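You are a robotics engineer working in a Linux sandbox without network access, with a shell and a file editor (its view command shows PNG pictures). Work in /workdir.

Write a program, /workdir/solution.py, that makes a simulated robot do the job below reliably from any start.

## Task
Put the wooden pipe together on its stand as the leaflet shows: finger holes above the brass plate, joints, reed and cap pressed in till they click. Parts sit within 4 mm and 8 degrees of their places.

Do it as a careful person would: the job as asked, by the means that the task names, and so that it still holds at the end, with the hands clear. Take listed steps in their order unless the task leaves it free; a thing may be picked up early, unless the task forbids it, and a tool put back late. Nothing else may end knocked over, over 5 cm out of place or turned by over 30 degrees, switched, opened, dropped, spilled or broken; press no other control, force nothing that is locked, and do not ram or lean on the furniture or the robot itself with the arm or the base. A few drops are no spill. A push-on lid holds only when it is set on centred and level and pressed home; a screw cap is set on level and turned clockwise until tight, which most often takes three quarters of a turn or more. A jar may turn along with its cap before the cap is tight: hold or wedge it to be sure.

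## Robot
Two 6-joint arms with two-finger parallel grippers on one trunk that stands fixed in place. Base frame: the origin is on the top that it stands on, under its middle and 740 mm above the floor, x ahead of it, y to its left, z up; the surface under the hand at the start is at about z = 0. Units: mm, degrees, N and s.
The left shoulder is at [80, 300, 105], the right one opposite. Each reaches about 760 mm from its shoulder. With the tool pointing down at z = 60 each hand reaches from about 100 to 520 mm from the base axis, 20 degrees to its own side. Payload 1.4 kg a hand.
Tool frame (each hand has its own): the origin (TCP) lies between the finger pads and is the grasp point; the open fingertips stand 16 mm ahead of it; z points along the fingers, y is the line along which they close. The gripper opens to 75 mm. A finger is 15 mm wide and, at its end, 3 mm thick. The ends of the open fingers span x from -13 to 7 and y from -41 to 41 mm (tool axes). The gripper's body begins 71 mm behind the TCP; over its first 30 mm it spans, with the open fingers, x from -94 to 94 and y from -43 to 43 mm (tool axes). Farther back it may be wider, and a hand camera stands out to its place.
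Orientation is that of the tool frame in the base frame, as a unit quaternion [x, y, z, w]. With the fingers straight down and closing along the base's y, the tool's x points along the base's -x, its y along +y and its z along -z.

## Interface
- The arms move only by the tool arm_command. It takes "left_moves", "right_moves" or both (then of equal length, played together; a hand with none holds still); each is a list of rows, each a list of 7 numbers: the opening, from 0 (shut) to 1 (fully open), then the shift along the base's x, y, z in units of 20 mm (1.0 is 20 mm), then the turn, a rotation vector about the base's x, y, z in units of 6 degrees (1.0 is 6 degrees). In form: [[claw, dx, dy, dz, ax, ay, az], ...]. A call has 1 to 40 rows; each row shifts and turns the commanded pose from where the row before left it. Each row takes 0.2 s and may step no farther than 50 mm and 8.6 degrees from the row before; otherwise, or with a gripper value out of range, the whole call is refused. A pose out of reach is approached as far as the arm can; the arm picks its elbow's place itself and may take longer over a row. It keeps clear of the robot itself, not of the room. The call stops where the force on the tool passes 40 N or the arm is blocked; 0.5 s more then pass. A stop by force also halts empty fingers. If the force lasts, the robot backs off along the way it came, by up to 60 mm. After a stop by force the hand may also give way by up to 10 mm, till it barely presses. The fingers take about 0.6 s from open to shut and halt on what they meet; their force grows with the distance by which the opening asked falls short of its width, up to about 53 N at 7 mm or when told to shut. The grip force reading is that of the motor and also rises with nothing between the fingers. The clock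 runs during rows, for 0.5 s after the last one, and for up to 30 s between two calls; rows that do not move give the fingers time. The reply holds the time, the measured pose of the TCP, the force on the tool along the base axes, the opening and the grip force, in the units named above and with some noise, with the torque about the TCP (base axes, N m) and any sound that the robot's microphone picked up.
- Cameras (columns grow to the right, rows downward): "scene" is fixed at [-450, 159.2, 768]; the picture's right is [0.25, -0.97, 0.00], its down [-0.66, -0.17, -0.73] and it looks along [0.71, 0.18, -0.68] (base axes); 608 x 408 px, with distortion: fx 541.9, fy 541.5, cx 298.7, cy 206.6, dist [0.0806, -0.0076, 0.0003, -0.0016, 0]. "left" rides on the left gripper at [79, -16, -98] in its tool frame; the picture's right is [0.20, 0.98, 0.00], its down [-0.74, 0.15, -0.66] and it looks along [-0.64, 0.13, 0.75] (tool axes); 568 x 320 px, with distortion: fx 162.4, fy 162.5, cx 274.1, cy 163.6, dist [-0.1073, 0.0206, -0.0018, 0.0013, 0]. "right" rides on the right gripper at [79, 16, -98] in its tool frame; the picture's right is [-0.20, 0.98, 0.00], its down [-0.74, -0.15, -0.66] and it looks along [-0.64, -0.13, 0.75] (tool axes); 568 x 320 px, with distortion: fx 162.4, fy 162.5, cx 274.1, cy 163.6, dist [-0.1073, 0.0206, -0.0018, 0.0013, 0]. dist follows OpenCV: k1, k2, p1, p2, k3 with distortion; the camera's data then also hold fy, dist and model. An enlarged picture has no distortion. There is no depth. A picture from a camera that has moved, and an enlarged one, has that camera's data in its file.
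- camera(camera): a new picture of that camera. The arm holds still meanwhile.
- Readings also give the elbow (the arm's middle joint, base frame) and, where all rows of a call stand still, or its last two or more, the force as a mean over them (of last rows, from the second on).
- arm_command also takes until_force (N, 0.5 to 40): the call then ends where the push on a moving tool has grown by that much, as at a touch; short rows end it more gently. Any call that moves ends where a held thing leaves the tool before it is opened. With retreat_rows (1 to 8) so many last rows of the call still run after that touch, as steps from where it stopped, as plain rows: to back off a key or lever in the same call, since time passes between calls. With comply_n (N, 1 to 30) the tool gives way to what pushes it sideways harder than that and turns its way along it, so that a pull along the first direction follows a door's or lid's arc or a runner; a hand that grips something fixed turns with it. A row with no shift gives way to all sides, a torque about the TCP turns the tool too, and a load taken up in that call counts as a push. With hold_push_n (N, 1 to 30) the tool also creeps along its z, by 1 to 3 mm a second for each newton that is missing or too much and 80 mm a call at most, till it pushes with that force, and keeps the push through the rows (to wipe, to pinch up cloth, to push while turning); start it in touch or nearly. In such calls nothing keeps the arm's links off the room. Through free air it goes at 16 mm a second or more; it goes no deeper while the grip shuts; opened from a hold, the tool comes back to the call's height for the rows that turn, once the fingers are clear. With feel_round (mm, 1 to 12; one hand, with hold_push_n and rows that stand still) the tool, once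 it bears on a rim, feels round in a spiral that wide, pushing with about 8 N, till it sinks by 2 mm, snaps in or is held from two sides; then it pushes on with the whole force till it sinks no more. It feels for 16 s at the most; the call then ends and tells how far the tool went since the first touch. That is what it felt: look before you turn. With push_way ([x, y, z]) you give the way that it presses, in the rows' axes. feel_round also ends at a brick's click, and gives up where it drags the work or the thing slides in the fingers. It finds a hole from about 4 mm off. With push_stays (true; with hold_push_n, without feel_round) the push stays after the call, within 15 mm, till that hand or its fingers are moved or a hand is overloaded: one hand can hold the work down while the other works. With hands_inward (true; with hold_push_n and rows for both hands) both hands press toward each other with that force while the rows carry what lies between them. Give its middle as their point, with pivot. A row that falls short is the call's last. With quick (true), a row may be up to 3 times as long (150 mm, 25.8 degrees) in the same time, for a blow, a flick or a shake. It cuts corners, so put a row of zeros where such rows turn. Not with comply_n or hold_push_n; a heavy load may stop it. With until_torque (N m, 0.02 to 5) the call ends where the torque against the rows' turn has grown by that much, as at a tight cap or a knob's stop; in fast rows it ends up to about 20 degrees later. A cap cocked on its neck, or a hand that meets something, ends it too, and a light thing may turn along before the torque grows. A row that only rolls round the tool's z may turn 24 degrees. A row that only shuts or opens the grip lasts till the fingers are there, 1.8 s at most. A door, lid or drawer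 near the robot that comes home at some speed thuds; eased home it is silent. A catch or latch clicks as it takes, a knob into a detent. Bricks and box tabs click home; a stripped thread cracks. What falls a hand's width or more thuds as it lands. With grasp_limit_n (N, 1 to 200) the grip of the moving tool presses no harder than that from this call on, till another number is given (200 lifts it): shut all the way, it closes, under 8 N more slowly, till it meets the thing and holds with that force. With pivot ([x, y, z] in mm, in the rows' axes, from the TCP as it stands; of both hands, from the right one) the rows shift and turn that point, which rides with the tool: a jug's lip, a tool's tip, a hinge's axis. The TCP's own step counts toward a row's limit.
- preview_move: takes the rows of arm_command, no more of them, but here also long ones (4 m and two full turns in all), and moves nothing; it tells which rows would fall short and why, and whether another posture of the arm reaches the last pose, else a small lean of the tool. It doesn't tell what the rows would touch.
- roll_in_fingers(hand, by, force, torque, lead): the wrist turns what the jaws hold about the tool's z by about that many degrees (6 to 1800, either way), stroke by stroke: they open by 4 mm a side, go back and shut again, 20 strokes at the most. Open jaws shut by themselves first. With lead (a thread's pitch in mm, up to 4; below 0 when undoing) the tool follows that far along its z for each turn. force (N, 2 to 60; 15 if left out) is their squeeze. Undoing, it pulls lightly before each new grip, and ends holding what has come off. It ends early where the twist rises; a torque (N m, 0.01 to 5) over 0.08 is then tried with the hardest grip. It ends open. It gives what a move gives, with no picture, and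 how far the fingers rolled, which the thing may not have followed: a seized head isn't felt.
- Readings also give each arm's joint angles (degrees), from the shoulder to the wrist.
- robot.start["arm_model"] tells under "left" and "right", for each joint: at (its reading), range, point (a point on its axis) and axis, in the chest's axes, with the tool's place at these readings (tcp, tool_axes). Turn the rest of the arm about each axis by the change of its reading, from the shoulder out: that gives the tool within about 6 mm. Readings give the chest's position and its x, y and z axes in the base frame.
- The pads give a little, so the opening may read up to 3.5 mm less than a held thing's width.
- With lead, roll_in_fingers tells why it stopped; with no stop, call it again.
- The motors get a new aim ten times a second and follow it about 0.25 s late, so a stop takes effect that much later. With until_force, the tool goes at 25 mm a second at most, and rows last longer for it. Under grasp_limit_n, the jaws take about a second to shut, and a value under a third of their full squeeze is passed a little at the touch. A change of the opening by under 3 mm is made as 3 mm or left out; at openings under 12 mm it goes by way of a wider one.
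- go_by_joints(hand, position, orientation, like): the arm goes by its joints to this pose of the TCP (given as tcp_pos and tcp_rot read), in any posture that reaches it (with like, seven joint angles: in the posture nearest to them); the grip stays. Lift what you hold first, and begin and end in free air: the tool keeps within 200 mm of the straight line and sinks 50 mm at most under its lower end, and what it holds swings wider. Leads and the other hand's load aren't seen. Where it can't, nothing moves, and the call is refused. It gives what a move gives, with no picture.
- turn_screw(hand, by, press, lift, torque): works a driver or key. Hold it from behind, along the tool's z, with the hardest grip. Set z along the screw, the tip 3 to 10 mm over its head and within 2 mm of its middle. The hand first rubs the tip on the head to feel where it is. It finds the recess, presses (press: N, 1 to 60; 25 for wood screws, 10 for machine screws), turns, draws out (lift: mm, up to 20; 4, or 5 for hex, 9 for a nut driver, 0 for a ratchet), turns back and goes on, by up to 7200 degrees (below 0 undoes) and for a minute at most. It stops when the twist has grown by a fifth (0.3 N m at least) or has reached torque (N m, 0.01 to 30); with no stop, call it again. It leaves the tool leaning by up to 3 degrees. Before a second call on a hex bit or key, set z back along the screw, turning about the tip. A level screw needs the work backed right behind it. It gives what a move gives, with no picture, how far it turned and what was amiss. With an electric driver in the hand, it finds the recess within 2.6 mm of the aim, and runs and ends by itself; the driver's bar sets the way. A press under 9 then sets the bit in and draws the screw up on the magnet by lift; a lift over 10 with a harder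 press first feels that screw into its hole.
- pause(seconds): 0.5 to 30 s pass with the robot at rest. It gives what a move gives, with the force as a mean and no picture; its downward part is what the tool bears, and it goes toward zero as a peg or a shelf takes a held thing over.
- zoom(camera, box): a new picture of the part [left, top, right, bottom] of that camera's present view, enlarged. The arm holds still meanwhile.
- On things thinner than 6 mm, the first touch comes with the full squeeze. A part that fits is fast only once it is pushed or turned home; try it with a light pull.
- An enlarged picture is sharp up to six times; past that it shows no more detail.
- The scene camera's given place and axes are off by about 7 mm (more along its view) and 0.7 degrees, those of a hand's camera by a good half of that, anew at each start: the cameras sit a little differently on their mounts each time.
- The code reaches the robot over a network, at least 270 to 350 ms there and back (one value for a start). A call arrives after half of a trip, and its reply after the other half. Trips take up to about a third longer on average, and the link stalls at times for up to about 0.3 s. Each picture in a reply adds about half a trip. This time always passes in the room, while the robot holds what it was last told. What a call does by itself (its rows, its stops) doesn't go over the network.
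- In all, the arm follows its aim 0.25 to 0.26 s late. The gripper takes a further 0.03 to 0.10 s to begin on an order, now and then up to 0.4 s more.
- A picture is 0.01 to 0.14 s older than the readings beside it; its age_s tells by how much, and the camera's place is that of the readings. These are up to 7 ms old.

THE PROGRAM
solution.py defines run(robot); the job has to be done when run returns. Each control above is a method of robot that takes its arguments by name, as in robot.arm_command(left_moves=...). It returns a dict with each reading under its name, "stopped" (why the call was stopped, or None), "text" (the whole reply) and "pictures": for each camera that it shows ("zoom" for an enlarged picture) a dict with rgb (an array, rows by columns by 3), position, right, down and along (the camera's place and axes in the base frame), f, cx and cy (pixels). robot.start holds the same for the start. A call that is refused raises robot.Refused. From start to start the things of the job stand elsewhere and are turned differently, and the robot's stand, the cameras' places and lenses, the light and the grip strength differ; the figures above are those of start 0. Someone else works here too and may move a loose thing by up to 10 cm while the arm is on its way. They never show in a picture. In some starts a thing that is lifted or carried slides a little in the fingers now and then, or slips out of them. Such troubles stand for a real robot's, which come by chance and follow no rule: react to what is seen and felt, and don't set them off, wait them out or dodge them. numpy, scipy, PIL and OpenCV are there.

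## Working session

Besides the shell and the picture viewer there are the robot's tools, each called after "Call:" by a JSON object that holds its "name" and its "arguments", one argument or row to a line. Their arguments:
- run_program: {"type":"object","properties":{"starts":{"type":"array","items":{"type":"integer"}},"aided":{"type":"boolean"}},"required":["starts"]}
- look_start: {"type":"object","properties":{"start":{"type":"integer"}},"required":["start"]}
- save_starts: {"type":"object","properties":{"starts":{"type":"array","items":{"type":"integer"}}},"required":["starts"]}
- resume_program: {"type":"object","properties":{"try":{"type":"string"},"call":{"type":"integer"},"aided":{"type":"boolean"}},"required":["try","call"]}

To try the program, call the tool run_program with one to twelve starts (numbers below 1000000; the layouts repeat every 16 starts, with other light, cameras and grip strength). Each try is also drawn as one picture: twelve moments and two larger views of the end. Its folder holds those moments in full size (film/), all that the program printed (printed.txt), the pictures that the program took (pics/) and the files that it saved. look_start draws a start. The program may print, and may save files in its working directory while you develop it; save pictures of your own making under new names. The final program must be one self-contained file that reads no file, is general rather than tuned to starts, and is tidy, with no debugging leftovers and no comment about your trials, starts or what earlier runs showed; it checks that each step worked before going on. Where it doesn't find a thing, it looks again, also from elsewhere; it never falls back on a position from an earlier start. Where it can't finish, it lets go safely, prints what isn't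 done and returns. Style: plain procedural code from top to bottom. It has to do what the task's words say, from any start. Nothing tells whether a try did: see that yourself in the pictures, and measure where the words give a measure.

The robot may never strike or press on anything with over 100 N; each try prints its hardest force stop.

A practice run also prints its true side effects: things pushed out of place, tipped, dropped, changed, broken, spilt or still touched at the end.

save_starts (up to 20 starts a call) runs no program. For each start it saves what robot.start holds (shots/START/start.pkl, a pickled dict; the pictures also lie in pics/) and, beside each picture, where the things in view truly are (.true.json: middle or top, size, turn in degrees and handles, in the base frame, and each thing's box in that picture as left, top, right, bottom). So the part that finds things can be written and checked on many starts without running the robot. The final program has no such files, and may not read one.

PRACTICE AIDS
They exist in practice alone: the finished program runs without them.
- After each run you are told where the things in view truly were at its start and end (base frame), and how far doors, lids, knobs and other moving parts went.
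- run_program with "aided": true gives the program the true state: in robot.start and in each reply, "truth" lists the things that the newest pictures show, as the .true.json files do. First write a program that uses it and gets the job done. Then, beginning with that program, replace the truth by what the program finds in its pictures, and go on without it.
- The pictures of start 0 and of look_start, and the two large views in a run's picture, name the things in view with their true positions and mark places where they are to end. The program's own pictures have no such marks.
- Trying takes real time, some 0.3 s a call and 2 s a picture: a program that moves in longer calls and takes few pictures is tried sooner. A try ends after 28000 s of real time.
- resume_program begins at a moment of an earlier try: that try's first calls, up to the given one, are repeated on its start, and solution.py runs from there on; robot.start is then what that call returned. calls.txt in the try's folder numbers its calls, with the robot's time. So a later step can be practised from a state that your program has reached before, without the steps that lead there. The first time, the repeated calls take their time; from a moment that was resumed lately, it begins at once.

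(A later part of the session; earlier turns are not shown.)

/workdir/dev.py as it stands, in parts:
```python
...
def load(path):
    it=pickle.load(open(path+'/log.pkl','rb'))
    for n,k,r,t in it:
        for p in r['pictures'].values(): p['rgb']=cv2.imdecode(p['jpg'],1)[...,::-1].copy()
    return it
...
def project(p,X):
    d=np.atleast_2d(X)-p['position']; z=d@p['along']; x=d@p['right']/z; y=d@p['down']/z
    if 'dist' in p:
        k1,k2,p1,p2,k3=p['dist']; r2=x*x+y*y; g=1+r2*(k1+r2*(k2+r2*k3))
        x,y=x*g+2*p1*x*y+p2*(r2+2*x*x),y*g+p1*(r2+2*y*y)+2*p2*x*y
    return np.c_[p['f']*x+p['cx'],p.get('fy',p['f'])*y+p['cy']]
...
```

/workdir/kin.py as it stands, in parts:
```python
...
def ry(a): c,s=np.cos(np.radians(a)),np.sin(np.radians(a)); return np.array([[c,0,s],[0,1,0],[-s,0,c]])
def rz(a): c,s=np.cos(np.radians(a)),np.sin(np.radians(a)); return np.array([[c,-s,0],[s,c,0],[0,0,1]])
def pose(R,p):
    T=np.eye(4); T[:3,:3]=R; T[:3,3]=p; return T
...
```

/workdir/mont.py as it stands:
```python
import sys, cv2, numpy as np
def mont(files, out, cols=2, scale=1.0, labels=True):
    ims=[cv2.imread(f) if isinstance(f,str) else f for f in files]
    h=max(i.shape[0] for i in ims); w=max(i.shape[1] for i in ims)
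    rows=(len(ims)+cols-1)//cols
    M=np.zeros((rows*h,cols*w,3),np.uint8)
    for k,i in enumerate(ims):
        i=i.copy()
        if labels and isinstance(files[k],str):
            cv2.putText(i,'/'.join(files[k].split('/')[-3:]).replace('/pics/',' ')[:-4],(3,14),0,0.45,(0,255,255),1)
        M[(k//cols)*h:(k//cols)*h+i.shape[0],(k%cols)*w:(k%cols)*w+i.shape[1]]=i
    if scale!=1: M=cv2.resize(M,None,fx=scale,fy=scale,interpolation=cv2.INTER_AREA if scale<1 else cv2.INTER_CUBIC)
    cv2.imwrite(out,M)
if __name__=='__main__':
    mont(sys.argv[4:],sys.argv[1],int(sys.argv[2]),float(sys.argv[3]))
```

View /workdir/tmp/a.png

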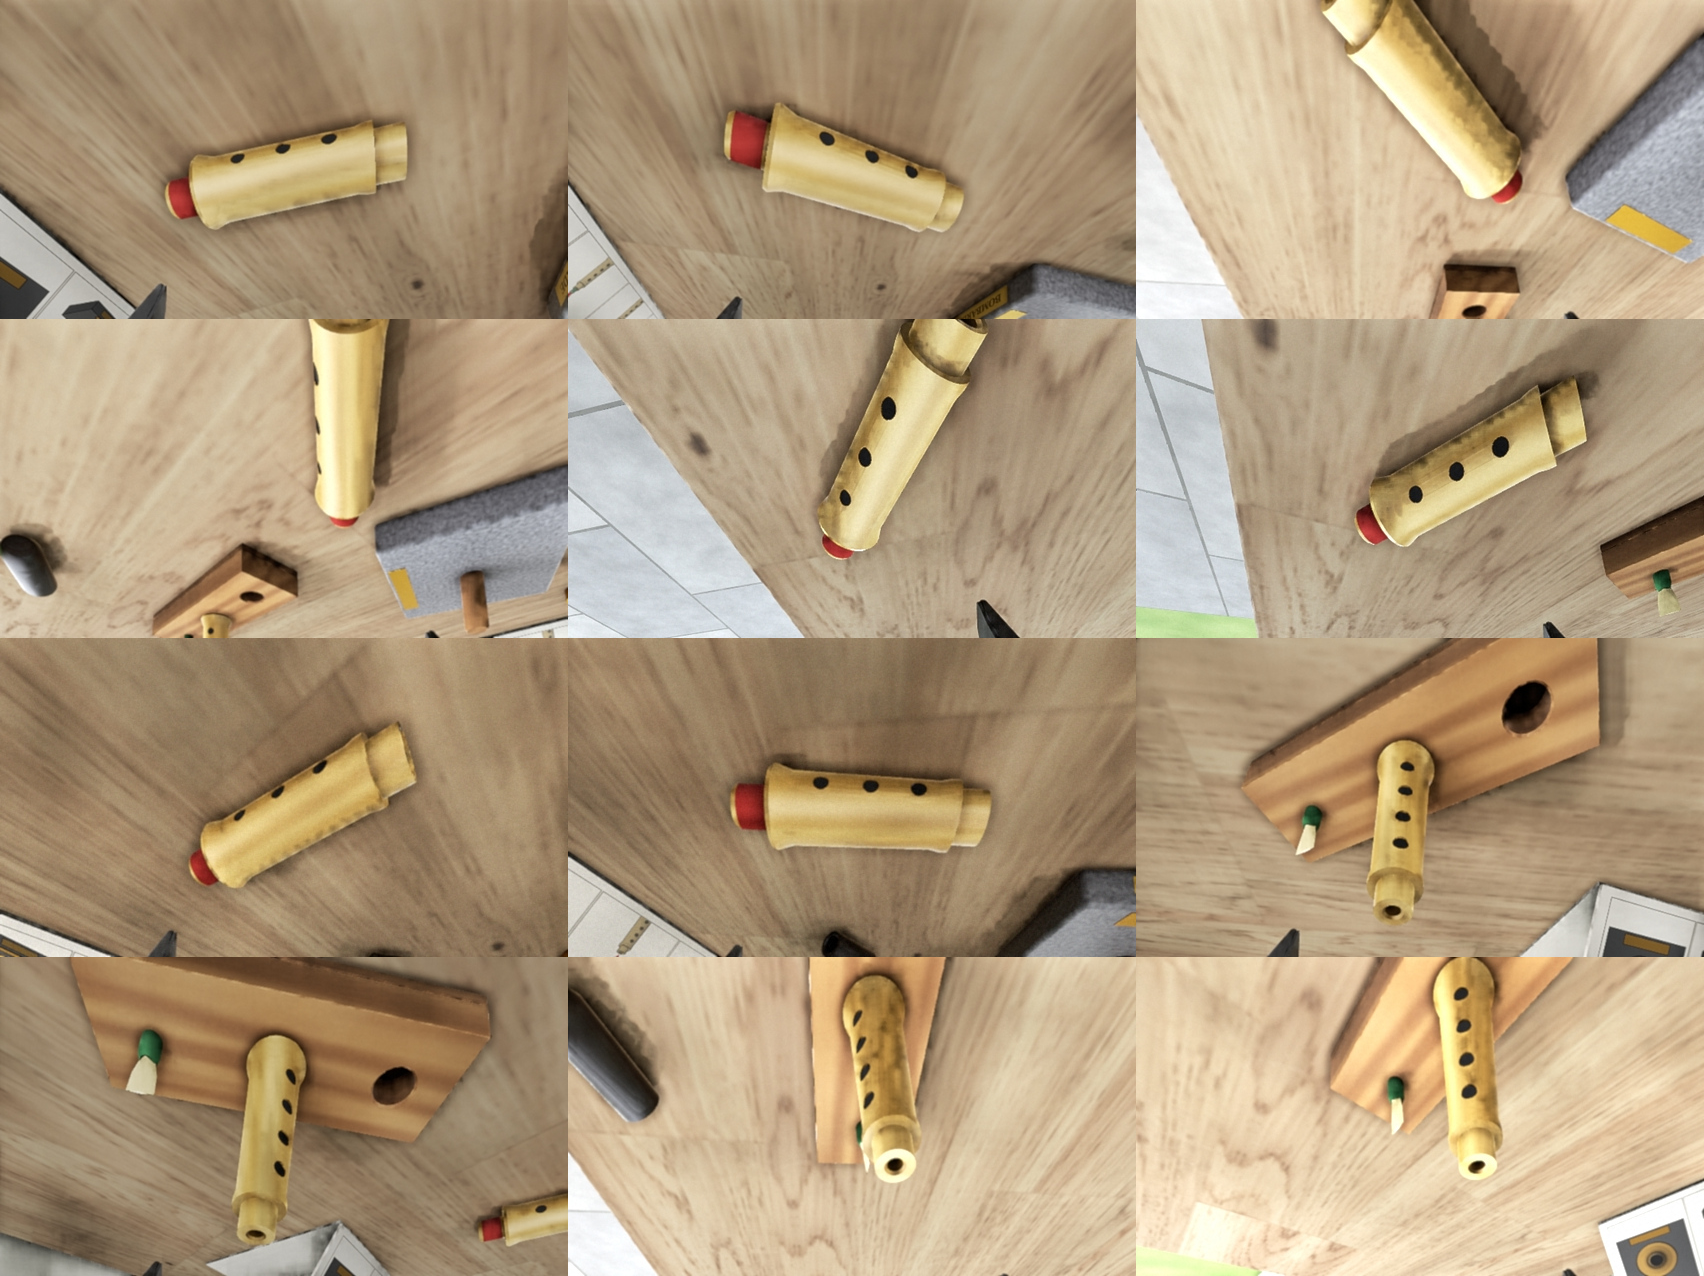

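View /workdir/tmp/b.png

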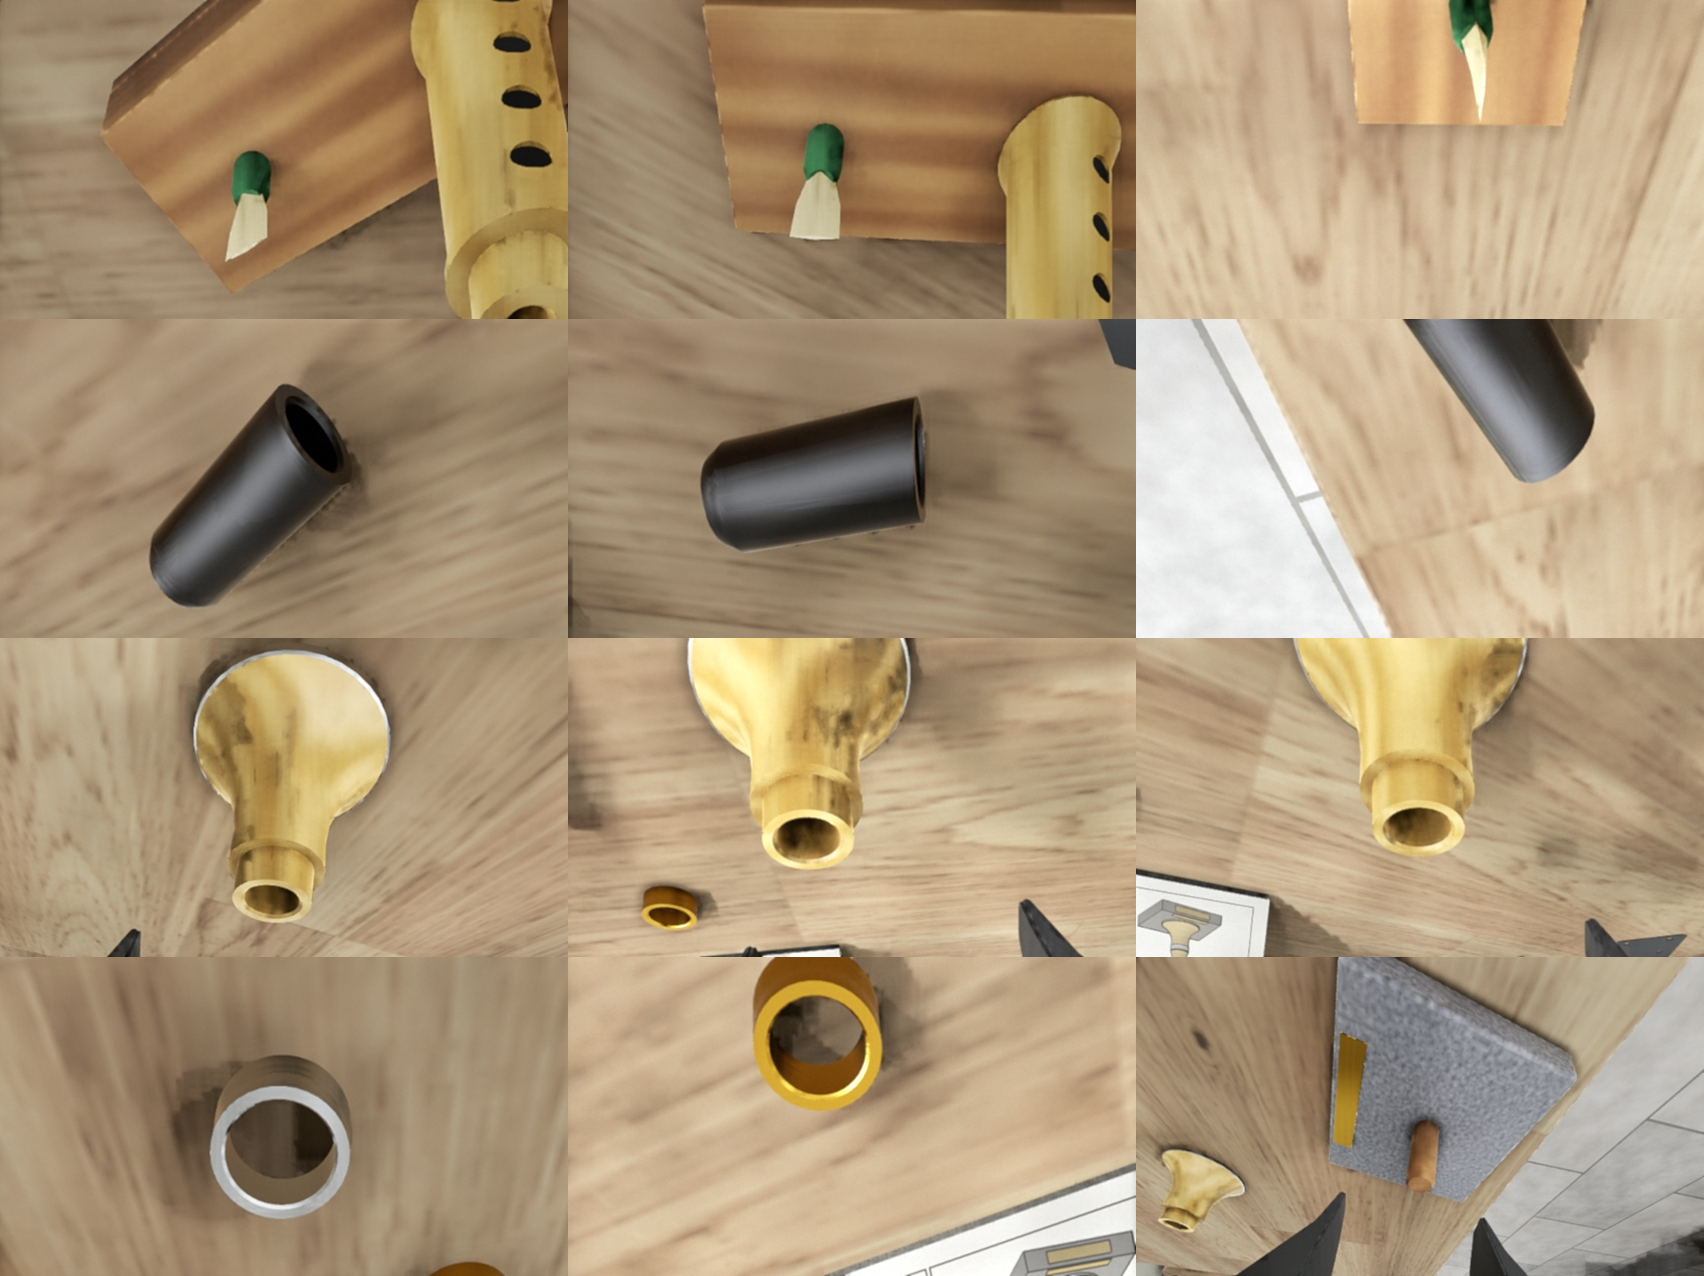

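```bash
cd /workdir; cat > vis.py <<'EOF'
import numpy as np, cv2
from kin import *
def unit(v): return v/np.maximum(np.linalg.norm(v,axis=-1,keepdims=True),1e-9)
def inv(T): return pose(T[:3,:3].T,-T[:3,:3].T@T[:3,3])
def at(T,X): return np.asarray(X,float)@T[:3,:3].T+T[:3,3]
def cam_pose(p): return pose(Rot.from_matrix(np.array([p['right'],p['down'],p['along']]).T).as_matrix(),p['position'])
def pix(p,X): return X[...,:2]/np.maximum(X[...,2:],1)*p['f']+[p['cx'],p['cy']]
MIX=np.array([[1/3,1/3,1/3],[1.2,-1.2,0],[.6,.6,-1.2]],np.float32)
def prep(p):
    p['tones']=cv2.GaussianBlur(p['rgb'].astype(np.float32)@MIX.T,(0,0),0.8); return p
def hidden(prof,X,eye):
    "which points X the turned solid hides from eye (solid's frame)"
    d=eye-X; n=np.linalg.norm(d,axis=1,keepdims=True); d=d/n
    (r0,h0),(dr,dh)=prof[:-1].T,np.diff(prof,axis=0).T
    dh=np.where(np.abs(dh)<1e-3,1e-3,dh)
    u0=(X[:,2:]-h0)/dh; u1=d[:,2:]/dh; ra=r0+dr*u0; rb=dr*u1
    a=(d[:,:2]**2).sum(1,keepdims=True)-rb*rb; b=(d[:,:2]*X[:,:2]).sum(1,keepdims=True)-ra*rb; c=(X[:,:2]**2).sum(1,keepdims=True)-ra*ra
    disc=b*b-a*c; root=np.sqrt(np.maximum(disc,0)); a=np.where(np.abs(a)<1e-12,1e-12,a); out=np.zeros(len(X),bool)
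    for t in ((-b+root)/a,(-b-root)/a):
        u=u0+u1*t; out|=((disc>0)&(t>1.5)&(t<n)&(u>=0)&(u<=1)).any(1)
    return out
def lathe_edges(prof,eye,step):
    "points, tangents, profile index, outline flag"
    d=np.diff(prof,axis=0); L=np.hypot(*d.T); nr,nh=d[:,1]/L,-d[:,0]/L
    rho,phi0=np.hypot(*eye[:2]),np.arctan2(eye[1],eye[0]); U,PH,TT,OUT=[],[],[],[]
    for i in range(len(d)):
        if nr[i]>0.05:
            c=(prof[i,0]-nh[i]/nr[i]*(eye[2]-prof[i,1]))/rho
            if abs(c)<1:
                n=max(1,int(L[i]/step)); u=i+(np.arange(n)+.5)/n
                for s in (1,-1): U.append(u); PH.append(np.full(n,phi0+s*np.arccos(c))); TT.append(np.zeros(n)); OUT.append(np.ones(n))
        if i and prof[i,0]>0:
            n=max(8,int(2*np.pi*prof[i,0]/step)); ph=np.arange(n)*2*np.pi/n
            fa,fb=[nr[k]*(rho*np.cos(ph)-prof[i,0])+nh[k]*(eye[2]-prof[i,1])>0 for k in (i-1,i)]
            convex=d[i-1,0]*d[i,1]-d[i-1,1]*d[i,0]>0
            sharp=nr[i-1]*nr[i]+nh[i-1]*nh[i]<0.75
            keep=(fa&fb&sharp)|((fa^fb)&convex)
            U.append(np.full(keep.sum(),float(i))); PH.append(ph[keep]+phi0); TT.append(np.ones(keep.sum())); OUT.append((fa^fb)[keep])
    u,ph,tt,out=map(np.concatenate,(U,PH,TT,OUT)); k=np.arange(len(prof)); r,h=np.interp(u,k,prof[:,0]),np.interp(u,k,prof[:,1]); i=np.minimum(u.astype(int),len(d)-1)
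    c,s=np.cos(ph),np.sin(ph); X=np.c_[r*c,r*s,h]
    D=np.where(tt[:,None]>0,np.c_[-s,c,0*c],np.c_[d[i,0]*c,d[i,0]*s,d[i,1]]/L[i,None])
    v=~hidden(prof,X,eye)
    return X[v],D[v],u[v],out[v]>0
def scan(p,uv,n,reach):
    "edge strength along each normal"
    s=np.arange(-reach-1,reach+2); t=n[:,::-1]*[1,-1]; a=0
    for o in (-1.5,0,1.5):
        m=(uv[:,None]+n[:,None]*s[:,None]+t[:,None]*o).astype(np.float32)
        a=a+cv2.remap(p['tones'],m[...,0],m[...,1],1,borderMode=cv2.BORDER_REPLICATE)/3
    return np.linalg.norm(a[:,2:]-a[:,:-2],axis=2)/2
def normals(p,Xc,Dc):
    uv=pix(p,Xc); t=unit(pix(p,Xc+0.05*Dc)-uv); return uv,t[:,::-1]*[1,-1]
def inside(p,uv,m=3):
    H,W=p['rgb'].shape[:2]; return (uv[:,0]>m)&(uv[:,0]<W-m)&(uv[:,1]>m)&(uv[:,1]<H-m)
def match(p,uv,n,reach):
    g=scan(p,uv,n,reach+1); c=g[:,1:-1]; s=np.arange(-reach,reach+1)
    sc=np.where((c>=g[:,:-2])&(c>=g[:,2:]),c/(c+12)*np.exp(-.5*(s/(.7*reach))**2),0)
    k=sc.argmax(1); i=np.arange(len(k)); a,b,c=g[i,k],g[i,k+1],g[i,k+2]
    off=s[k]+np.clip(.5*(a-c)/np.minimum(a-2*b+c,-1e-6),-.5,.5)
    return off,np.where(sc[i,k]>0,b*b/(b*b+16),0)
def jac(p,Xc,n):
    "d(normal pixel)/d(camera-frame point)"
    return np.c_[n,-(n*Xc[:,:2]).sum(1)/Xc[:,2]]*p['f']/Xc[:,2:]
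def nudge(T,x,c):
    R=Rot.from_rotvec(x[3:]).as_matrix(); return pose(R,c+x[:3]-R@c)@T
def slide(p,uv,n,reach):
    "best image shift by oriented edge strength"
    gx=cv2.Sobel(p['tones'],5,1,0)/8; gy=cv2.Sobel(p['tones'],5,0,1)/8
    k=max(1,reach//25); xx,xy,yy=[cv2.GaussianBlur((a*b).sum(2),(0,0),1+k*.7) for a,b in((gx,gx),(gx,gy),(gy,gy))]
    H,W=xx.shape; ang=np.round(np.arctan2(n[:,1],n[:,0])/np.pi*12).astype(int)%12; pad=reach+2
    tot=0
    for b in np.unique(ang):
        c,s=np.cos(b*np.pi/12),np.sin(b*np.pi/12); e=np.sqrt(np.maximum(xx*c*c+2*xy*c*s+yy*s*s,0))-np.sqrt(np.maximum(xx*s*s-2*xy*c*s+yy*c*c,0))
        e=np.maximum(e,0); e=e/(e+5); e=np.pad(e,pad+reach,constant_values=.1)
        for u,v in np.round(uv[ang==b]).astype(int):
            if -pad<=u<W+pad and -pad<=v<H+pad: tot=tot+e[v+pad:v+pad+2*reach+1:k,u+pad:u+pad+2*reach+1:k]
    j,i=np.unravel_index(np.argmax(tot),tot.shape); return np.array([i*k-reach,j*k-reach])
def fit(p,T,edges,reach=0,its=(12,12,8,8,5,5,3,3,2,2),sig=(10,10,20,.1,.1,.1)):
    "T: part in camera frame"
    if reach:
        X,D,*_=edges(inv(T)[:3,3],2.); uv,n=normals(p,at(T,X),D@T[:3,:3].T); d=slide(p,uv,n,reach)
        c=uv.mean(0); a,b=[unit(np.r_[(q-[p['cx'],p['cy']])/p['f'],1]) for q in (c,c+d)]
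        T=pose(Rot.from_rotvec(np.cross(a,b)).as_matrix(),[0,0,0])@T
    for r in its:
        X,D,*_=edges(inv(T)[:3,3],max(.5,3*T[2,3]/p['f'])); Xc=at(T,X); uv,n=normals(p,Xc,D@T[:3,:3].T); v=inside(p,uv); Xc,uv,n=Xc[v],uv[v],n[v]
        off,w=match(p,uv,n,r); c=Xc.mean(0); J=jac(p,Xc,n); J=np.c_[J,np.cross(Xc-c,J)]; x=np.zeros(6)
        for _ in range(4):
            ww=w/(1+((off-J@x)/(r/4))**2); x=np.linalg.solve(J.T@(J*ww[:,None])+np.diag(r*r/np.array(sig)**2),J.T@(ww*off))
        T=nudge(T,x,c)
    return T,np.mean(w*(np.abs(off)<1))
def draw(p,T,edges,im=None,k=2):
    if im is None: im=cv2.resize(p['rgb'][...,::-1],None,fx=k,fy=k,interpolation=cv2.INTER_CUBIC)
    X,D,u,o=edges(inv(T)[:3,3],max(.3,3*np.linalg.norm(T[:3,3])/p['f']))
    for (a,b),oo in zip(((pix(p,at(T,X))+.5)*k-.5),o):
        if abs(a)<1e4 and abs(b)<1e4: cv2.circle(im,(int(a*16),int(b*16)),12,(255,0,0) if oo else (255,0,255),-1,cv2.LINE_AA,4)
    return im
EOF
cat > shape.py <<'EOF'
from dev import *
from vis import *
from mont import mont
import sys,pickle
PROF={
'pipe bell':[(0,0),(35,0),(35,2),(28,8),(22,15),(17.5,25),(15.5,35),(15,46),(16.5,52),(13,52),(13,64),(9.8,64),(9.8,40),(0,40)],
'wide ferrule':[(13.5,0),(17,0),(17,12),(14.3,12),(13.5,11),(13.5,0)],
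'narrow ferrule':[(11,0),(14.5,0),(14.5,12),(11.8,12),(11,11),(11,0)],
'thick pipe joint':[(0,0),(7.5,0),(9,2),(9,17),(15.5,17),(15.5,20),(13.5,27),(12.5,90),(14,95),(10.5,95),(10.5,107),(7.5,107),(7.5,80),(0,80)],
'slim pipe joint':[(0,17),(13,17),(13,20),(11,27),(10,90),(11.5,95),(7.8,95),(7.8,107),(3.3,107),(3.3,90),(0,90)],
'reed cap':[(0,45),(8.5,45),(8.5,1.5),(9.7,0),(12,0),(11.5,47),(8,53),(0,53)],
}
PROF={k:np.array(v,float) for k,v in PROF.items()}
def truth_pose(t):
    R=rz(t['yaw'])@LIE(t['tilt']); return pose(R,np.array(t['centre'])-R[:,2]*t['size'][2]/2)
LIE=lambda a: ry(a)
if __name__=='__main__':
    ims=[]
    for s in (12,8,15,4):
        it=load(f'runs/004_start{s}'); tr={t['name']:t for t in it[0][2]['truth']}
        for n,k,r,t in it:
            if n=='zoom' and t in ('thick pipe joint','reed cap'):
                p=prep(r['pictures']['zoom']); T=inv(cam_pose(p))@truth_pose(tr[t])
                ims.append(draw(p,T,lambda e,st:lathe_edges(PROF[t],e,st),k=1))
    mont(ims,'tmp/a.png',4,.75)
EOF
python3 shape.py
```

```text
(no output)
```

View /workdir/tmp/a.png

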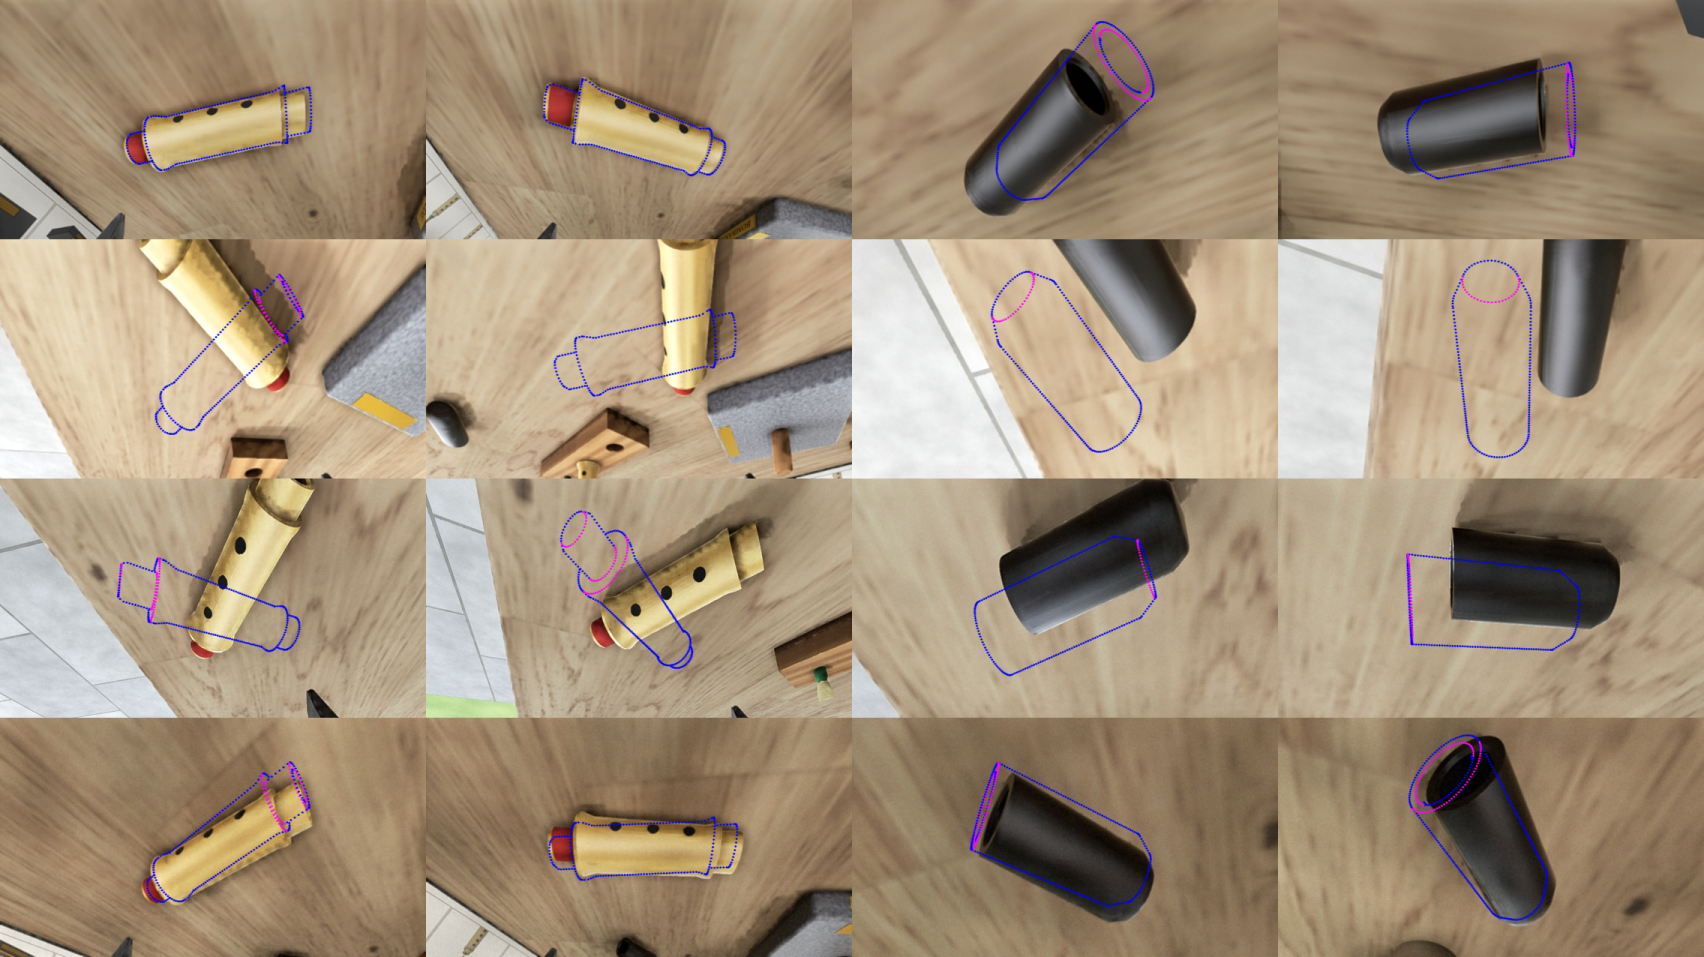

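```bash
cd /workdir; cat > shape2.py <<'EOF'
from shape import *
np.set_printoptions(suppress=True,linewidth=200,precision=2)
def init(name,runs):
    V=[]
    for run in runs:
        it=load(run); tr={t['name']:t for t in it[0][2]['truth']}
        for n,k,r,t in it:
            if n=='zoom' and t==name:
                p=prep(r['pictures']['zoom']); best=None
                for dy in ((0,90,-90) if 'thick' in t else (0,)):
                  for k in (1,.92,1.08):
                    tt=dict(tr[t]); tt['yaw']+=dy; T=inv(cam_pose(p))@truth_pose(tt); T[:3,3]*=k
                    try: T,sc=fit(p,T,lambda e,st:lathe_edges(PROF[t],e,st),100)
                    except Exception as e: continue
                    if best is None or sc>best[1]: best=(T,sc)
                V.append([p,*best])
    return V
def refine(prof,V,fix,n=12,tie=()):
    prof=prof.copy(); m=len(prof)
    for itn in range(n):
        A=np.zeros((2*m+6*len(V),)*2); b=np.zeros(len(A)); cs=[]; res=[]
        for j,v in enumerate(V):
            p,T=v[:2]; X,D,u,o=lathe_edges(prof,inv(T)[:3,3],.5); Xc=at(T,X); uv,nn=normals(p,Xc,D@T[:3,:3].T); k=inside(p,uv); X,Xc,uv,nn,u=X[k],Xc[k],uv[k],nn[k],u[k]
            r=6 if itn<4 else 4 if itn<8 else 2
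            off,w=match(p,uv,nn,r); J=jac(p,Xc,nn); c=Xc.mean(0); cs.append(c); v[2]=np.mean(w*(np.abs(off)<1)); w=w/(1+(off/(r/4))**2)
            Jl=J@T[:3,:3]; jr=(Jl[:,:2]*unit(X[:,:2])).sum(1); i=np.minimum(u.astype(int),m-2); t=u-i; F=np.zeros((len(X),len(A))); a=np.arange(len(X))
            F[a,2*i]=jr*(1-t); F[a,2*i+2]=jr*t; F[a,2*i+1]=Jl[:,2]*(1-t); F[a,2*i+3]=Jl[:,2]*t; F[:,2*m+6*j:2*m+6*j+6]=np.c_[J,np.cross(Xc-c,J)]
            A+=F.T@(F*w[:,None]); b+=F.T@(w*off)
        d=np.r_[np.full(2*m,20.),np.tile([.1,.1,.1,100,100,100],len(V))]
        for i in range(m):
            if prof[i,0]==0: d[2*i]=1e9
        for i,a in fix: d[2*i+a]=1e9
        for i,j,a in tie:
            e=np.zeros(len(A)); e[2*i+a]=1; e[2*j+a]=-1; A+=1e7*np.outer(e,e)
        x=np.linalg.solve(A+np.diag(d),b); prof+=x[:2*m].reshape(-1,2)
        for j,v in enumerate(V): v[1]=nudge(v[1],x[2*m+6*j:2*m+6*j+6],cs[j])
    return prof
def crop(p,T,prof,k=2):
    E=lambda e,st:lathe_edges(prof,e,st); im=draw(p,T,E,k=k); uv=pix(p,at(T,E(inv(T)[:3,3],2)[0]))*k
    c=(uv.min(0)+uv.max(0))/2; return cv2.getRectSubPix(im,(620,560),tuple(map(float,c)))
def autotie(prof):
    return [(i,i+1,a) for i in range(len(prof)-1) for a in (0,1) if prof[i,a]==prof[i+1,a]]
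if __name__=='__main__':
    runs=[f'runs/004_start{s}' for s in (12,8,15,4)]; ims=[]; out={}
    for name,fix in (('pipe bell',[(1,1),(10,1)]),('thick pipe joint',[(1,1),(10,1)]),('slim pipe joint',[(1,1),(7,1)]),('reed cap',[(4,1),(6,1)]),('wide ferrule',[(1,1),(1,0)]),('narrow ferrule',[(1,1),(1,0)])):
        V=init(name,runs); print(name,[round(v[2],2) for v in V])
        prof=refine(PROF[name],V,fix,tie=autotie(PROF[name])); print([round(v[2],2) for v in V]); print(prof.round(2).tolist())
        V.sort(key=lambda v:-v[2]); ims.append(crop(V[0][0],V[0][1],prof)); out[name]=(prof,V)
    mont(ims,'tmp/a.png',3); pickle.dump(out,open('tmp/shape.pkl','wb'))
EOF
time python3 shape2.py | sed 's/np.float64//g'
```

```text
pipe bell [np.float32(0.75), np.float32(0.62), np.float32(0.66), np.float32(0.71), np.float32(0.69), np.float32(0.64), np.float32(0.68)]
[np.float32(0.82), np.float32(0.69), np.float32(0.76), np.float32(0.75), np.float32(0.79), np.float32(0.71), np.float32(0.75)]
[[0.0, -0.0], [35.14, -0.0], [35.14, 2.26], [29.09, 8.92], [22.75, 15.42], [17.43, 26.13], [16.55, 36.29], [16.45, 45.66], [16.73, 51.76], [13.23, 51.76], [13.23, 64.0], [10.28, 64.0], [10.28, 40.0], [0.0, 40.0]]
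thick pipe joint [np.float32(0.66), np.float32(0.7), np.float32(0.71), np.float32(0.5), np.float32(0.72), np.float32(0.75), np.float32(0.61), np.float32(0.74)]
[np.float32(0.93), np.float32(0.92), np.float32(0.89), np.float32(0.51), np.float32(0.92), np.float32(0.9), np.float32(0.8), np.float32(0.91)]
[[0.0, -0.0], [6.25, -0.0], [8.72, 2.87], [8.72, 17.46], [16.01, 17.46], [16.01, 20.75], [14.37, 26.4], [12.95, 86.48], [13.56, 95.03], [10.56, 95.03], [10.56, 107.0], [8.2, 107.0], [8.2, 80.0], [0.0, 80.0]]
slim pipe joint [np.float32(0.51), np.float32(0.56), np.float32(0.72), np.float32(0.6), np.float32(0.67), np.float32(0.53), np.float32(0.53), np.float32(0.53)]
[np.float32(0.87), np.float32(0.84), np.float32(0.81), np.float32(0.78), np.float32(0.79), np.float32(0.85), np.float32(0.56), np.float32(0.82)]
[[0.0, 17.0], [14.23, 17.0], [14.23, 17.51], [12.2, 25.83], [11.02, 86.27], [11.69, 94.75], [7.99, 94.75], [7.99, 107.0], [3.98, 107.0], [3.98, 90.0], [0.0, 90.0]]
reed cap [np.float32(0.63), np.float32(0.7), np.float32(0.52), np.float32(0.91), np.float32(0.62), np.float32(0.76), np.float32(0.57), np.float32(0.6)]
[np.float32(0.78), np.float32(0.8), np.float32(0.52), np.float32(0.94), np.float32(0.74), np.float32(0.79), np.float32(0.64), np.float32(0.71)]
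[[0.0, 45.0], [8.42, 45.0], [8.42, 1.07], [9.33, -0.0], [12.12, 0.0], [11.83, 47.51], [8.55, 53.0], [0.0, 53.0]]
wide ferrule [np.float32(0.83), np.float32(0.84), np.float32(0.44), np.float32(0.16), np.float32(0.85), np.float32(0.9), np.float32(0.84), np.float32(0.85)]
[np.float32(0.88), np.float32(0.89), np.float32(0.56), np.float32(0.18), np.float32(0.94), np.float32(0.94), np.float32(0.9), np.float32(0.91)]
[[13.5, 0.0], [17.0, 0.0], [17.0, 11.6], [14.12, 11.61], [14.18, 11.71], [14.18, 0.0]]
narrow ferrule [np.float32(0.82), np.float32(0.87), np.float32(0.8), np.float32(0.47), np.float32(0.46), np.float32(0.85), np.float32(0.84)]
[np.float32(0.86), np.float32(0.89), np.float32(0.85), np.float32(0.54), np.float32(0.51), np.float32(0.86), np.float32(0.89)]
[[11.0, 0.0], [14.5, 0.0], [14.5, 11.65], [11.67, 11.65], [11.54, 10.99], [11.54, 0.0]]
real	0m21.979s
user	0m23.647s
sys	0m0.815s
```

View /workdir/tmp/a.png

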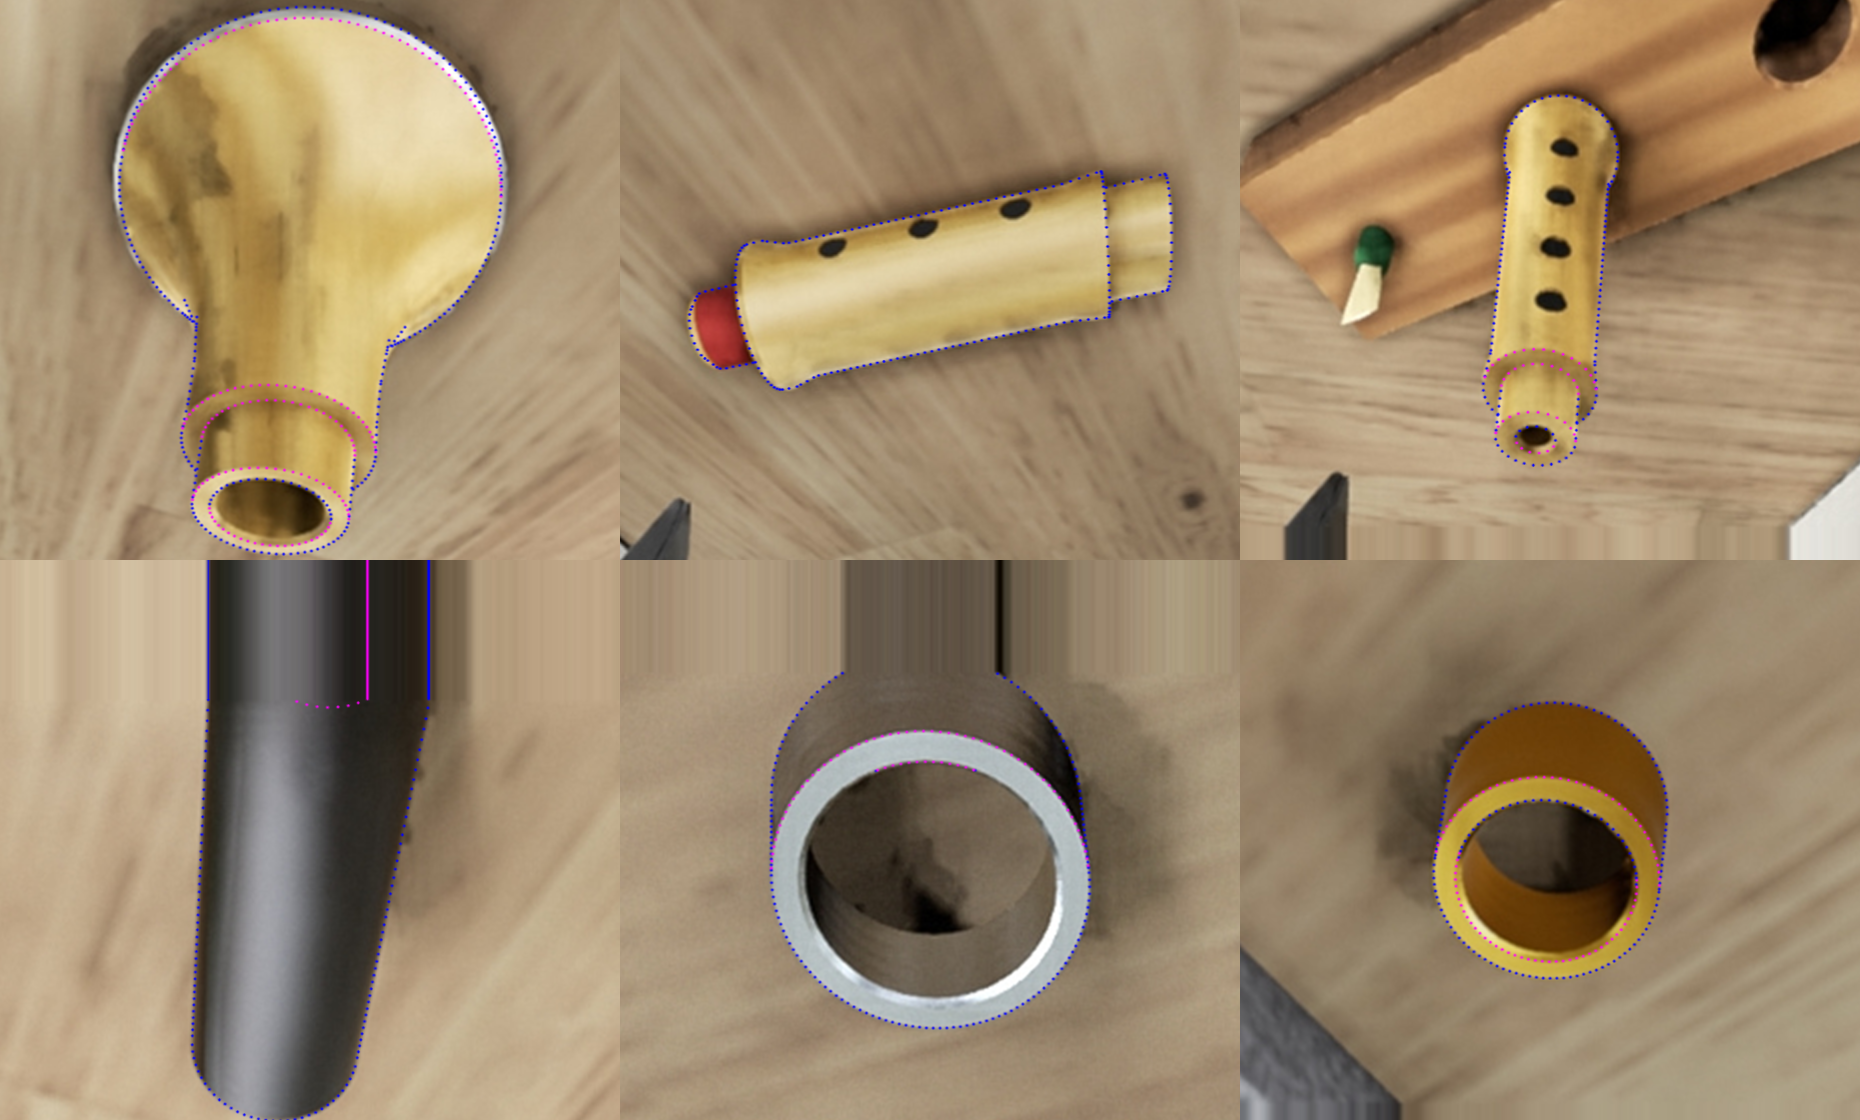

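```bash
cd /workdir; cat > calib0.py <<'EOF'
from shape import *
from scipy.optimize import least_squares
np.set_printoptions(suppress=True,linewidth=200,precision=1)
out=pickle.load(open('tmp/shape.pkl','rb'))
for s in (12,8,15,4):
    it=load(f'runs/004_start{s}'); tr={t['name']:t for t in it[0][2]['truth']}
    h='left' if tr['pipe stand']['centre'][1]>0 else 'right'; side=1 if h=='left' else -1
    obs=[]
    for n,k,r,t in it:
        if n=='arm_command': last=r
        if n=='zoom' and t in out:
            p=r['pictures']['zoom']
            for v in out[t][1]:
                if np.allclose(v[0]['position'],p['position']) and v[2]>.68:
                    q=ik(rd(last,h),side); M=inv(rd(last,h))@cam_pose(p)
                    c=at(v[1],[0,0,tr[t]['size'][2]/2]); W=cam_pose(p)
                    obs.append((q,M,c,v[1][:3,2],np.array(tr[t]['centre']),t))
                    a=W[:3,:3]@v[1][:3,2]
                    print(s,t[:12].ljust(12),q.round(),'pos err',rz(-q[0])@(at(W,c)-tr[t]['centre']),'axis',np.degrees(rz(-q[0])@a)[:2] if tr[t]['tilt']==0 else np.degrees(a[2]).round(1))
    def res(x,pr=False):
        r=[]
        for q,M,c,a,C,t in obs:
            W=fk(q+x[:6],side)@M@pose(Rot.from_rotvec(x[9:12],degrees=True).as_matrix(),x[6:9])
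            b=np.degrees(W[:3,:3]@a); e=np.r_[rz(-q[0])@(at(W,c)-C),(rz(-q[0])@b)[:2] if tr[t]['tilt']==0 else [b[2]+(tr[t]['tilt']-90),0]]
            if pr: print('    ',t[:12].ljust(12),e)
            r+=list(e)
        return np.r_[r,x/([3]*6+[3]*3+[.4]*3)]
    x=least_squares(res,np.zeros(12)).x; print('fit',x); res(x,True)
EOF
python3 calib0.py
```

```text
12 pipe bell    [ 14.  36.  66.  50. -21. -34.] pos err [ 4.6  5.4 -1.2] axis [-0.4 -0.9]
12 thick pipe j [ -1. -13. 123.  45.  -0.  -0.] pos err [ 2.4 -1.8 -0.7] axis -1.8
12 thick pipe j [ -9. -18. 129.  41. -23. -37.] pos err [ 1.3 -0.4 -1.1] axis -0.4
12 slim pipe jo [-56. -17. 114.  58.  -0.  -0.] pos err [ 6.5 -7.  -1.3] axis [-1.   1.1]
12 slim pipe jo [-66. -21. 119.  56. -24. -39.] pos err [ 4.7 -3.9 -0.8] axis [-0.2  0.9]
12 reed cap     [-90. -40. 134.  60.  -0.  -1.] pos err [ 9.2 -8.8  0.3] axis 2.0
12 reed cap     [-105.  -44.  137.   63.  -27.  -45.] pos err [ 7.8 -5.4 -0.3] axis 1.5
12 wide ferrule [ 22. -39. 133.  60.   0.   0.] pos err [3.8 0.5 0.5] axis [-1.  -0.5]
12 wide ferrule [  6. -43. 137.  62. -26. -45.] pos err [0.  1.5 0.1] axis [ 0.4 -0.5]
12 narrow ferru [ 41. -28. 129.  53.   0.  -0.] pos err [7.2 2.5 0.4] axis [-1.1 -0.8]
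12 narrow ferru [ 30. -32. 133.  53. -25. -41.] pos err [3.3 4.1 0.5] axis [-0.  -1.1]
fit [-0.9 -0.2 -1.4  1.9 -1.2 -2.5  4.3 -4.1  1.8  0.6  0.4  0.1]
     pipe bell    [ 0.6  1.6  0.1 -0.4 -0.4]
     thick pipe j [-2.  -0.3 -0.4 -0.3  0. ]
     thick pipe j [-1.3 -0.7 -0.5  0.1  0. ]
     slim pipe jo [ 0.5 -4.9 -1.2 -0.1  0.9]
     slim pipe jo [ 0.6 -3.8 -0.2 -0.4  1.3]
     reed cap     [ 3.  -5.2  0.1  1.1  0. ]
     reed cap     [ 3.8 -3.7  0.3  2.   0. ]
     wide ferrule [-2.8  3.8  0.4  0.  -0.6]
     wide ferrule [-4.1  2.7  0.5  0.  -0.2]
     narrow ferru [ 1.2  5.2  0.5 -0.1 -0.9]
     narrow ferru [-0.4  4.8  1.  -0.2 -0.7]
8 pipe bell    [ 53. -22. 129.  48.  -0.  -0.] pos err [-15.6 -12.   -9.7] axis [ 5.2 -1.5]
8 pipe bell    [ 43. -26. 133.  47. -24. -39.] pos err [-15.5 -11.6 -11.5] axis [ 5.8 -1.1]
8 thick pipe j [-22. -43. 133.  65.  -0.  -0.] pos err [-18.9  14.4 -10.8] axis 4.4
8 slim pipe jo [-26.   5.  89.  60.  -0.  -0.] pos err [-15.7  15.4 -13.9] axis [ 5.5 -0.4]
8 slim pipe jo [-32.   1.  97.  55. -22. -36.] pos err [-17.9  14.6 -16.5] axis [ 6.1 -0.1]
8 reed cap     [-53.   5. 104.  44. -22. -35.] pos err [-21.6  21.  -14.6] axis 9.0
8 narrow ferru [ 34.   5. 101.  49.  -0.   0.] pos err [-16.7  -4.4 -10.5] axis [ 5.2 -1.4]
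fit [-2.1 -1.5  0.9 -3.4 -2.6 -8.8 11.4  4.1 -4.4 -0.2  0.4 -0.4]
     pipe bell    [  0.7 -12.9   1.4   0.9   1. ]
     pipe bell    [  2.1 -14.7   0.6  -2.2   0.9]
     thick pipe j [-2.1 14.9 -3.   2.8  0. ]
     slim pipe jo [-0.4  8.2 -0.6  1.1  2.1]
     slim pipe jo [ 1.7  5.1 -2.1 -1.8  2.2]
     reed cap     [-2.7 10.3 -0.5  3.7  0. ]
     narrow ferru [  1.9 -11.9   3.6   0.8   1.1]
15 pipe bell    [ 47.  -4. 115.  44.  -0.  -0.] pos err [-15.8  -8.8  -3.9] axis [ 3.3 -1.3]
15 pipe bell    [ 40.  -8. 121.  40. -23. -37.] pos err [-12.9  -9.6  -4.9] axis [ 2.9 -1.8]
15 thick pipe j [-42.  29.  76.  50.   0.  -0.] pos err [-10.3  12.8  -3.2] axis 1.5
15 thick pipe j [-47.  24.  84.  43. -22. -34.] pos err [-10.2   9.9  -4.3] axis 1.3
15 slim pipe jo [-19.  29.  63.  62.  -0.  -0.] pos err [-6.2  3.9 -6. ] axis [ 3.2 -0.9]
15 slim pipe jo [-23.  24.  74.  54. -21. -34.] pos err [-5.5  4.7 -7. ] axis [ 2.9 -1.2]
15 reed cap     [-40.  -7. 118.  44.   0.  -0.] pos err [-9.2 11.4 -5.6] axis 1.3
15 reed cap     [-48. -11. 123.  41. -23. -37.] pos err [-8.4 10.7 -7.1] axis 4.4
15 wide ferrule [ 42. -36. 136.  55.   0.  -0.] pos err [-17.7  -6.5  -3.7] axis [ 3.4 -0.9]
15 wide ferrule [ 27. -40. 139.  56. -26. -45.] pos err [-13.5  -7.7  -4.1] axis [ 3.3 -1.6]
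fit [-2.6 -0.3 -1.5  0.2 -2.  -6.4 12.5 -4.7  4.7  0.2  0.8 -0.2]
     pipe bell    [ -2.8 -10.3   0.1   1.8  -0.2]
     pipe bell    [-2.2 -9.9  1.1 -1.2 -0.6]
     thick pipe j [0.4 5.  1.3 0.6 0. ]
     thick pipe j [-0.   2.4  2.2 -1.8  0. ]
     slim pipe jo [ 4.  -3.4 -1.3  1.6  0.3]
     slim pipe jo [ 3.8 -2.4 -0.1 -1.   0.2]
     reed cap     [ 2.8 10.7 -1.8 -0.   0. ]
     reed cap     [ 2.4 10.7 -1.4  1.5  0. ]
     wide ferrule [-5.3 -2.4 -0.4  1.8  0.2]
     wide ferrule [-3.  -2.2  0.9 -1.1 -0.7]
4 pipe bell    [43. 28. 77. 50. -0. -0.] pos err [2.3 8.4 5.9] axis [-1.4 -0.4]
4 pipe bell    [ 39.  24.  84.  43. -21. -34.] pos err [-1.9  7.9  3.9] axis [-0.3 -1.1]
4 thick pipe j [-12. -19. 127.  47.  -0.   0.] pos err [1.  1.  3.9] axis -2.1
4 thick pipe j [-22. -23. 131.  45. -24. -39.] pos err [-4.4 -2.5  3.3] axis -0.8
4 slim pipe jo [-66. -46. 129.  75. -28. -50.] pos err [-0.4 -6.1  1.1] axis [1.  0.3]
4 reed cap     [  2.   3. 110.  39. -22. -35.] pos err [-3.2  2.3  1. ] axis 0.5
4 wide ferrule [13. 26. 79. 50. -0. -0.] pos err [2.3 4.4 3.7] axis [-1.7 -0.2]
4 wide ferrule [  8.  21.  89.  42. -21. -34.] pos err [-3.7  2.7  2.8] axis [-0.  -0.7]
4 narrow ferru [ 27.   8. 103.  44.  -0.   0.] pos err [2.8 5.5 3.1] axis [-1.4 -0.4]
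4 narrow ferru [ 20.   5. 108.  39. -22. -36.] pos err [-3.4  4.2  2.4] axis [ 0. -1.]
fit [-1.6  0.3 -1.3  1.9 -2.2 -3.8  1.4 -4.5  5.6  0.5  0.  -0.1]
     pipe bell    [ 0.3  1.2  1.2 -0.1 -0.7]
     pipe bell    [ 0.3  2.7  0.9 -0.6 -1. ]
     thick pipe j [-0.6 -0.5  0.3 -0.   0. ]
     thick pipe j [-1.2 -1.4  1.7 -0.2  0. ]
     slim pipe jo [ 1.2 -0.2  0.2  0.1  0. ]
     reed cap     [-0.  -0.2 -1.5  0.4  0. ]
     wide ferrule [-0.1 -2.4 -0.8 -0.5 -0.5]
     wide ferrule [-1.  -2.3 -0.2 -0.4 -0.6]
     narrow ferru [ 1.   0.9 -1.2 -0.1 -0.6]
     narrow ferru [-0.4  1.4 -0.1 -0.4 -0.9]
```

```bash
cd /workdir; python3 - <<'EOF'
from dev import *
from mont import mont
its={s:load(f'runs/004_start{s}') for s in (12,8,15,4)}
def g(name,ss=(12,8,15,4),c='zoom'): return [list(r['pictures'].values())[0]['rgb'][...,::-1] for s in ss for n,k,r,t in its[s] if t==name and n==c]
mont(g('pipe stand')[1:7]+g('gripper',c='camera')[::4][:3]+g('reed cap',c='camera')[::2][:3],'tmp/a.png',3)
EOF
```

```text
(no output)
```

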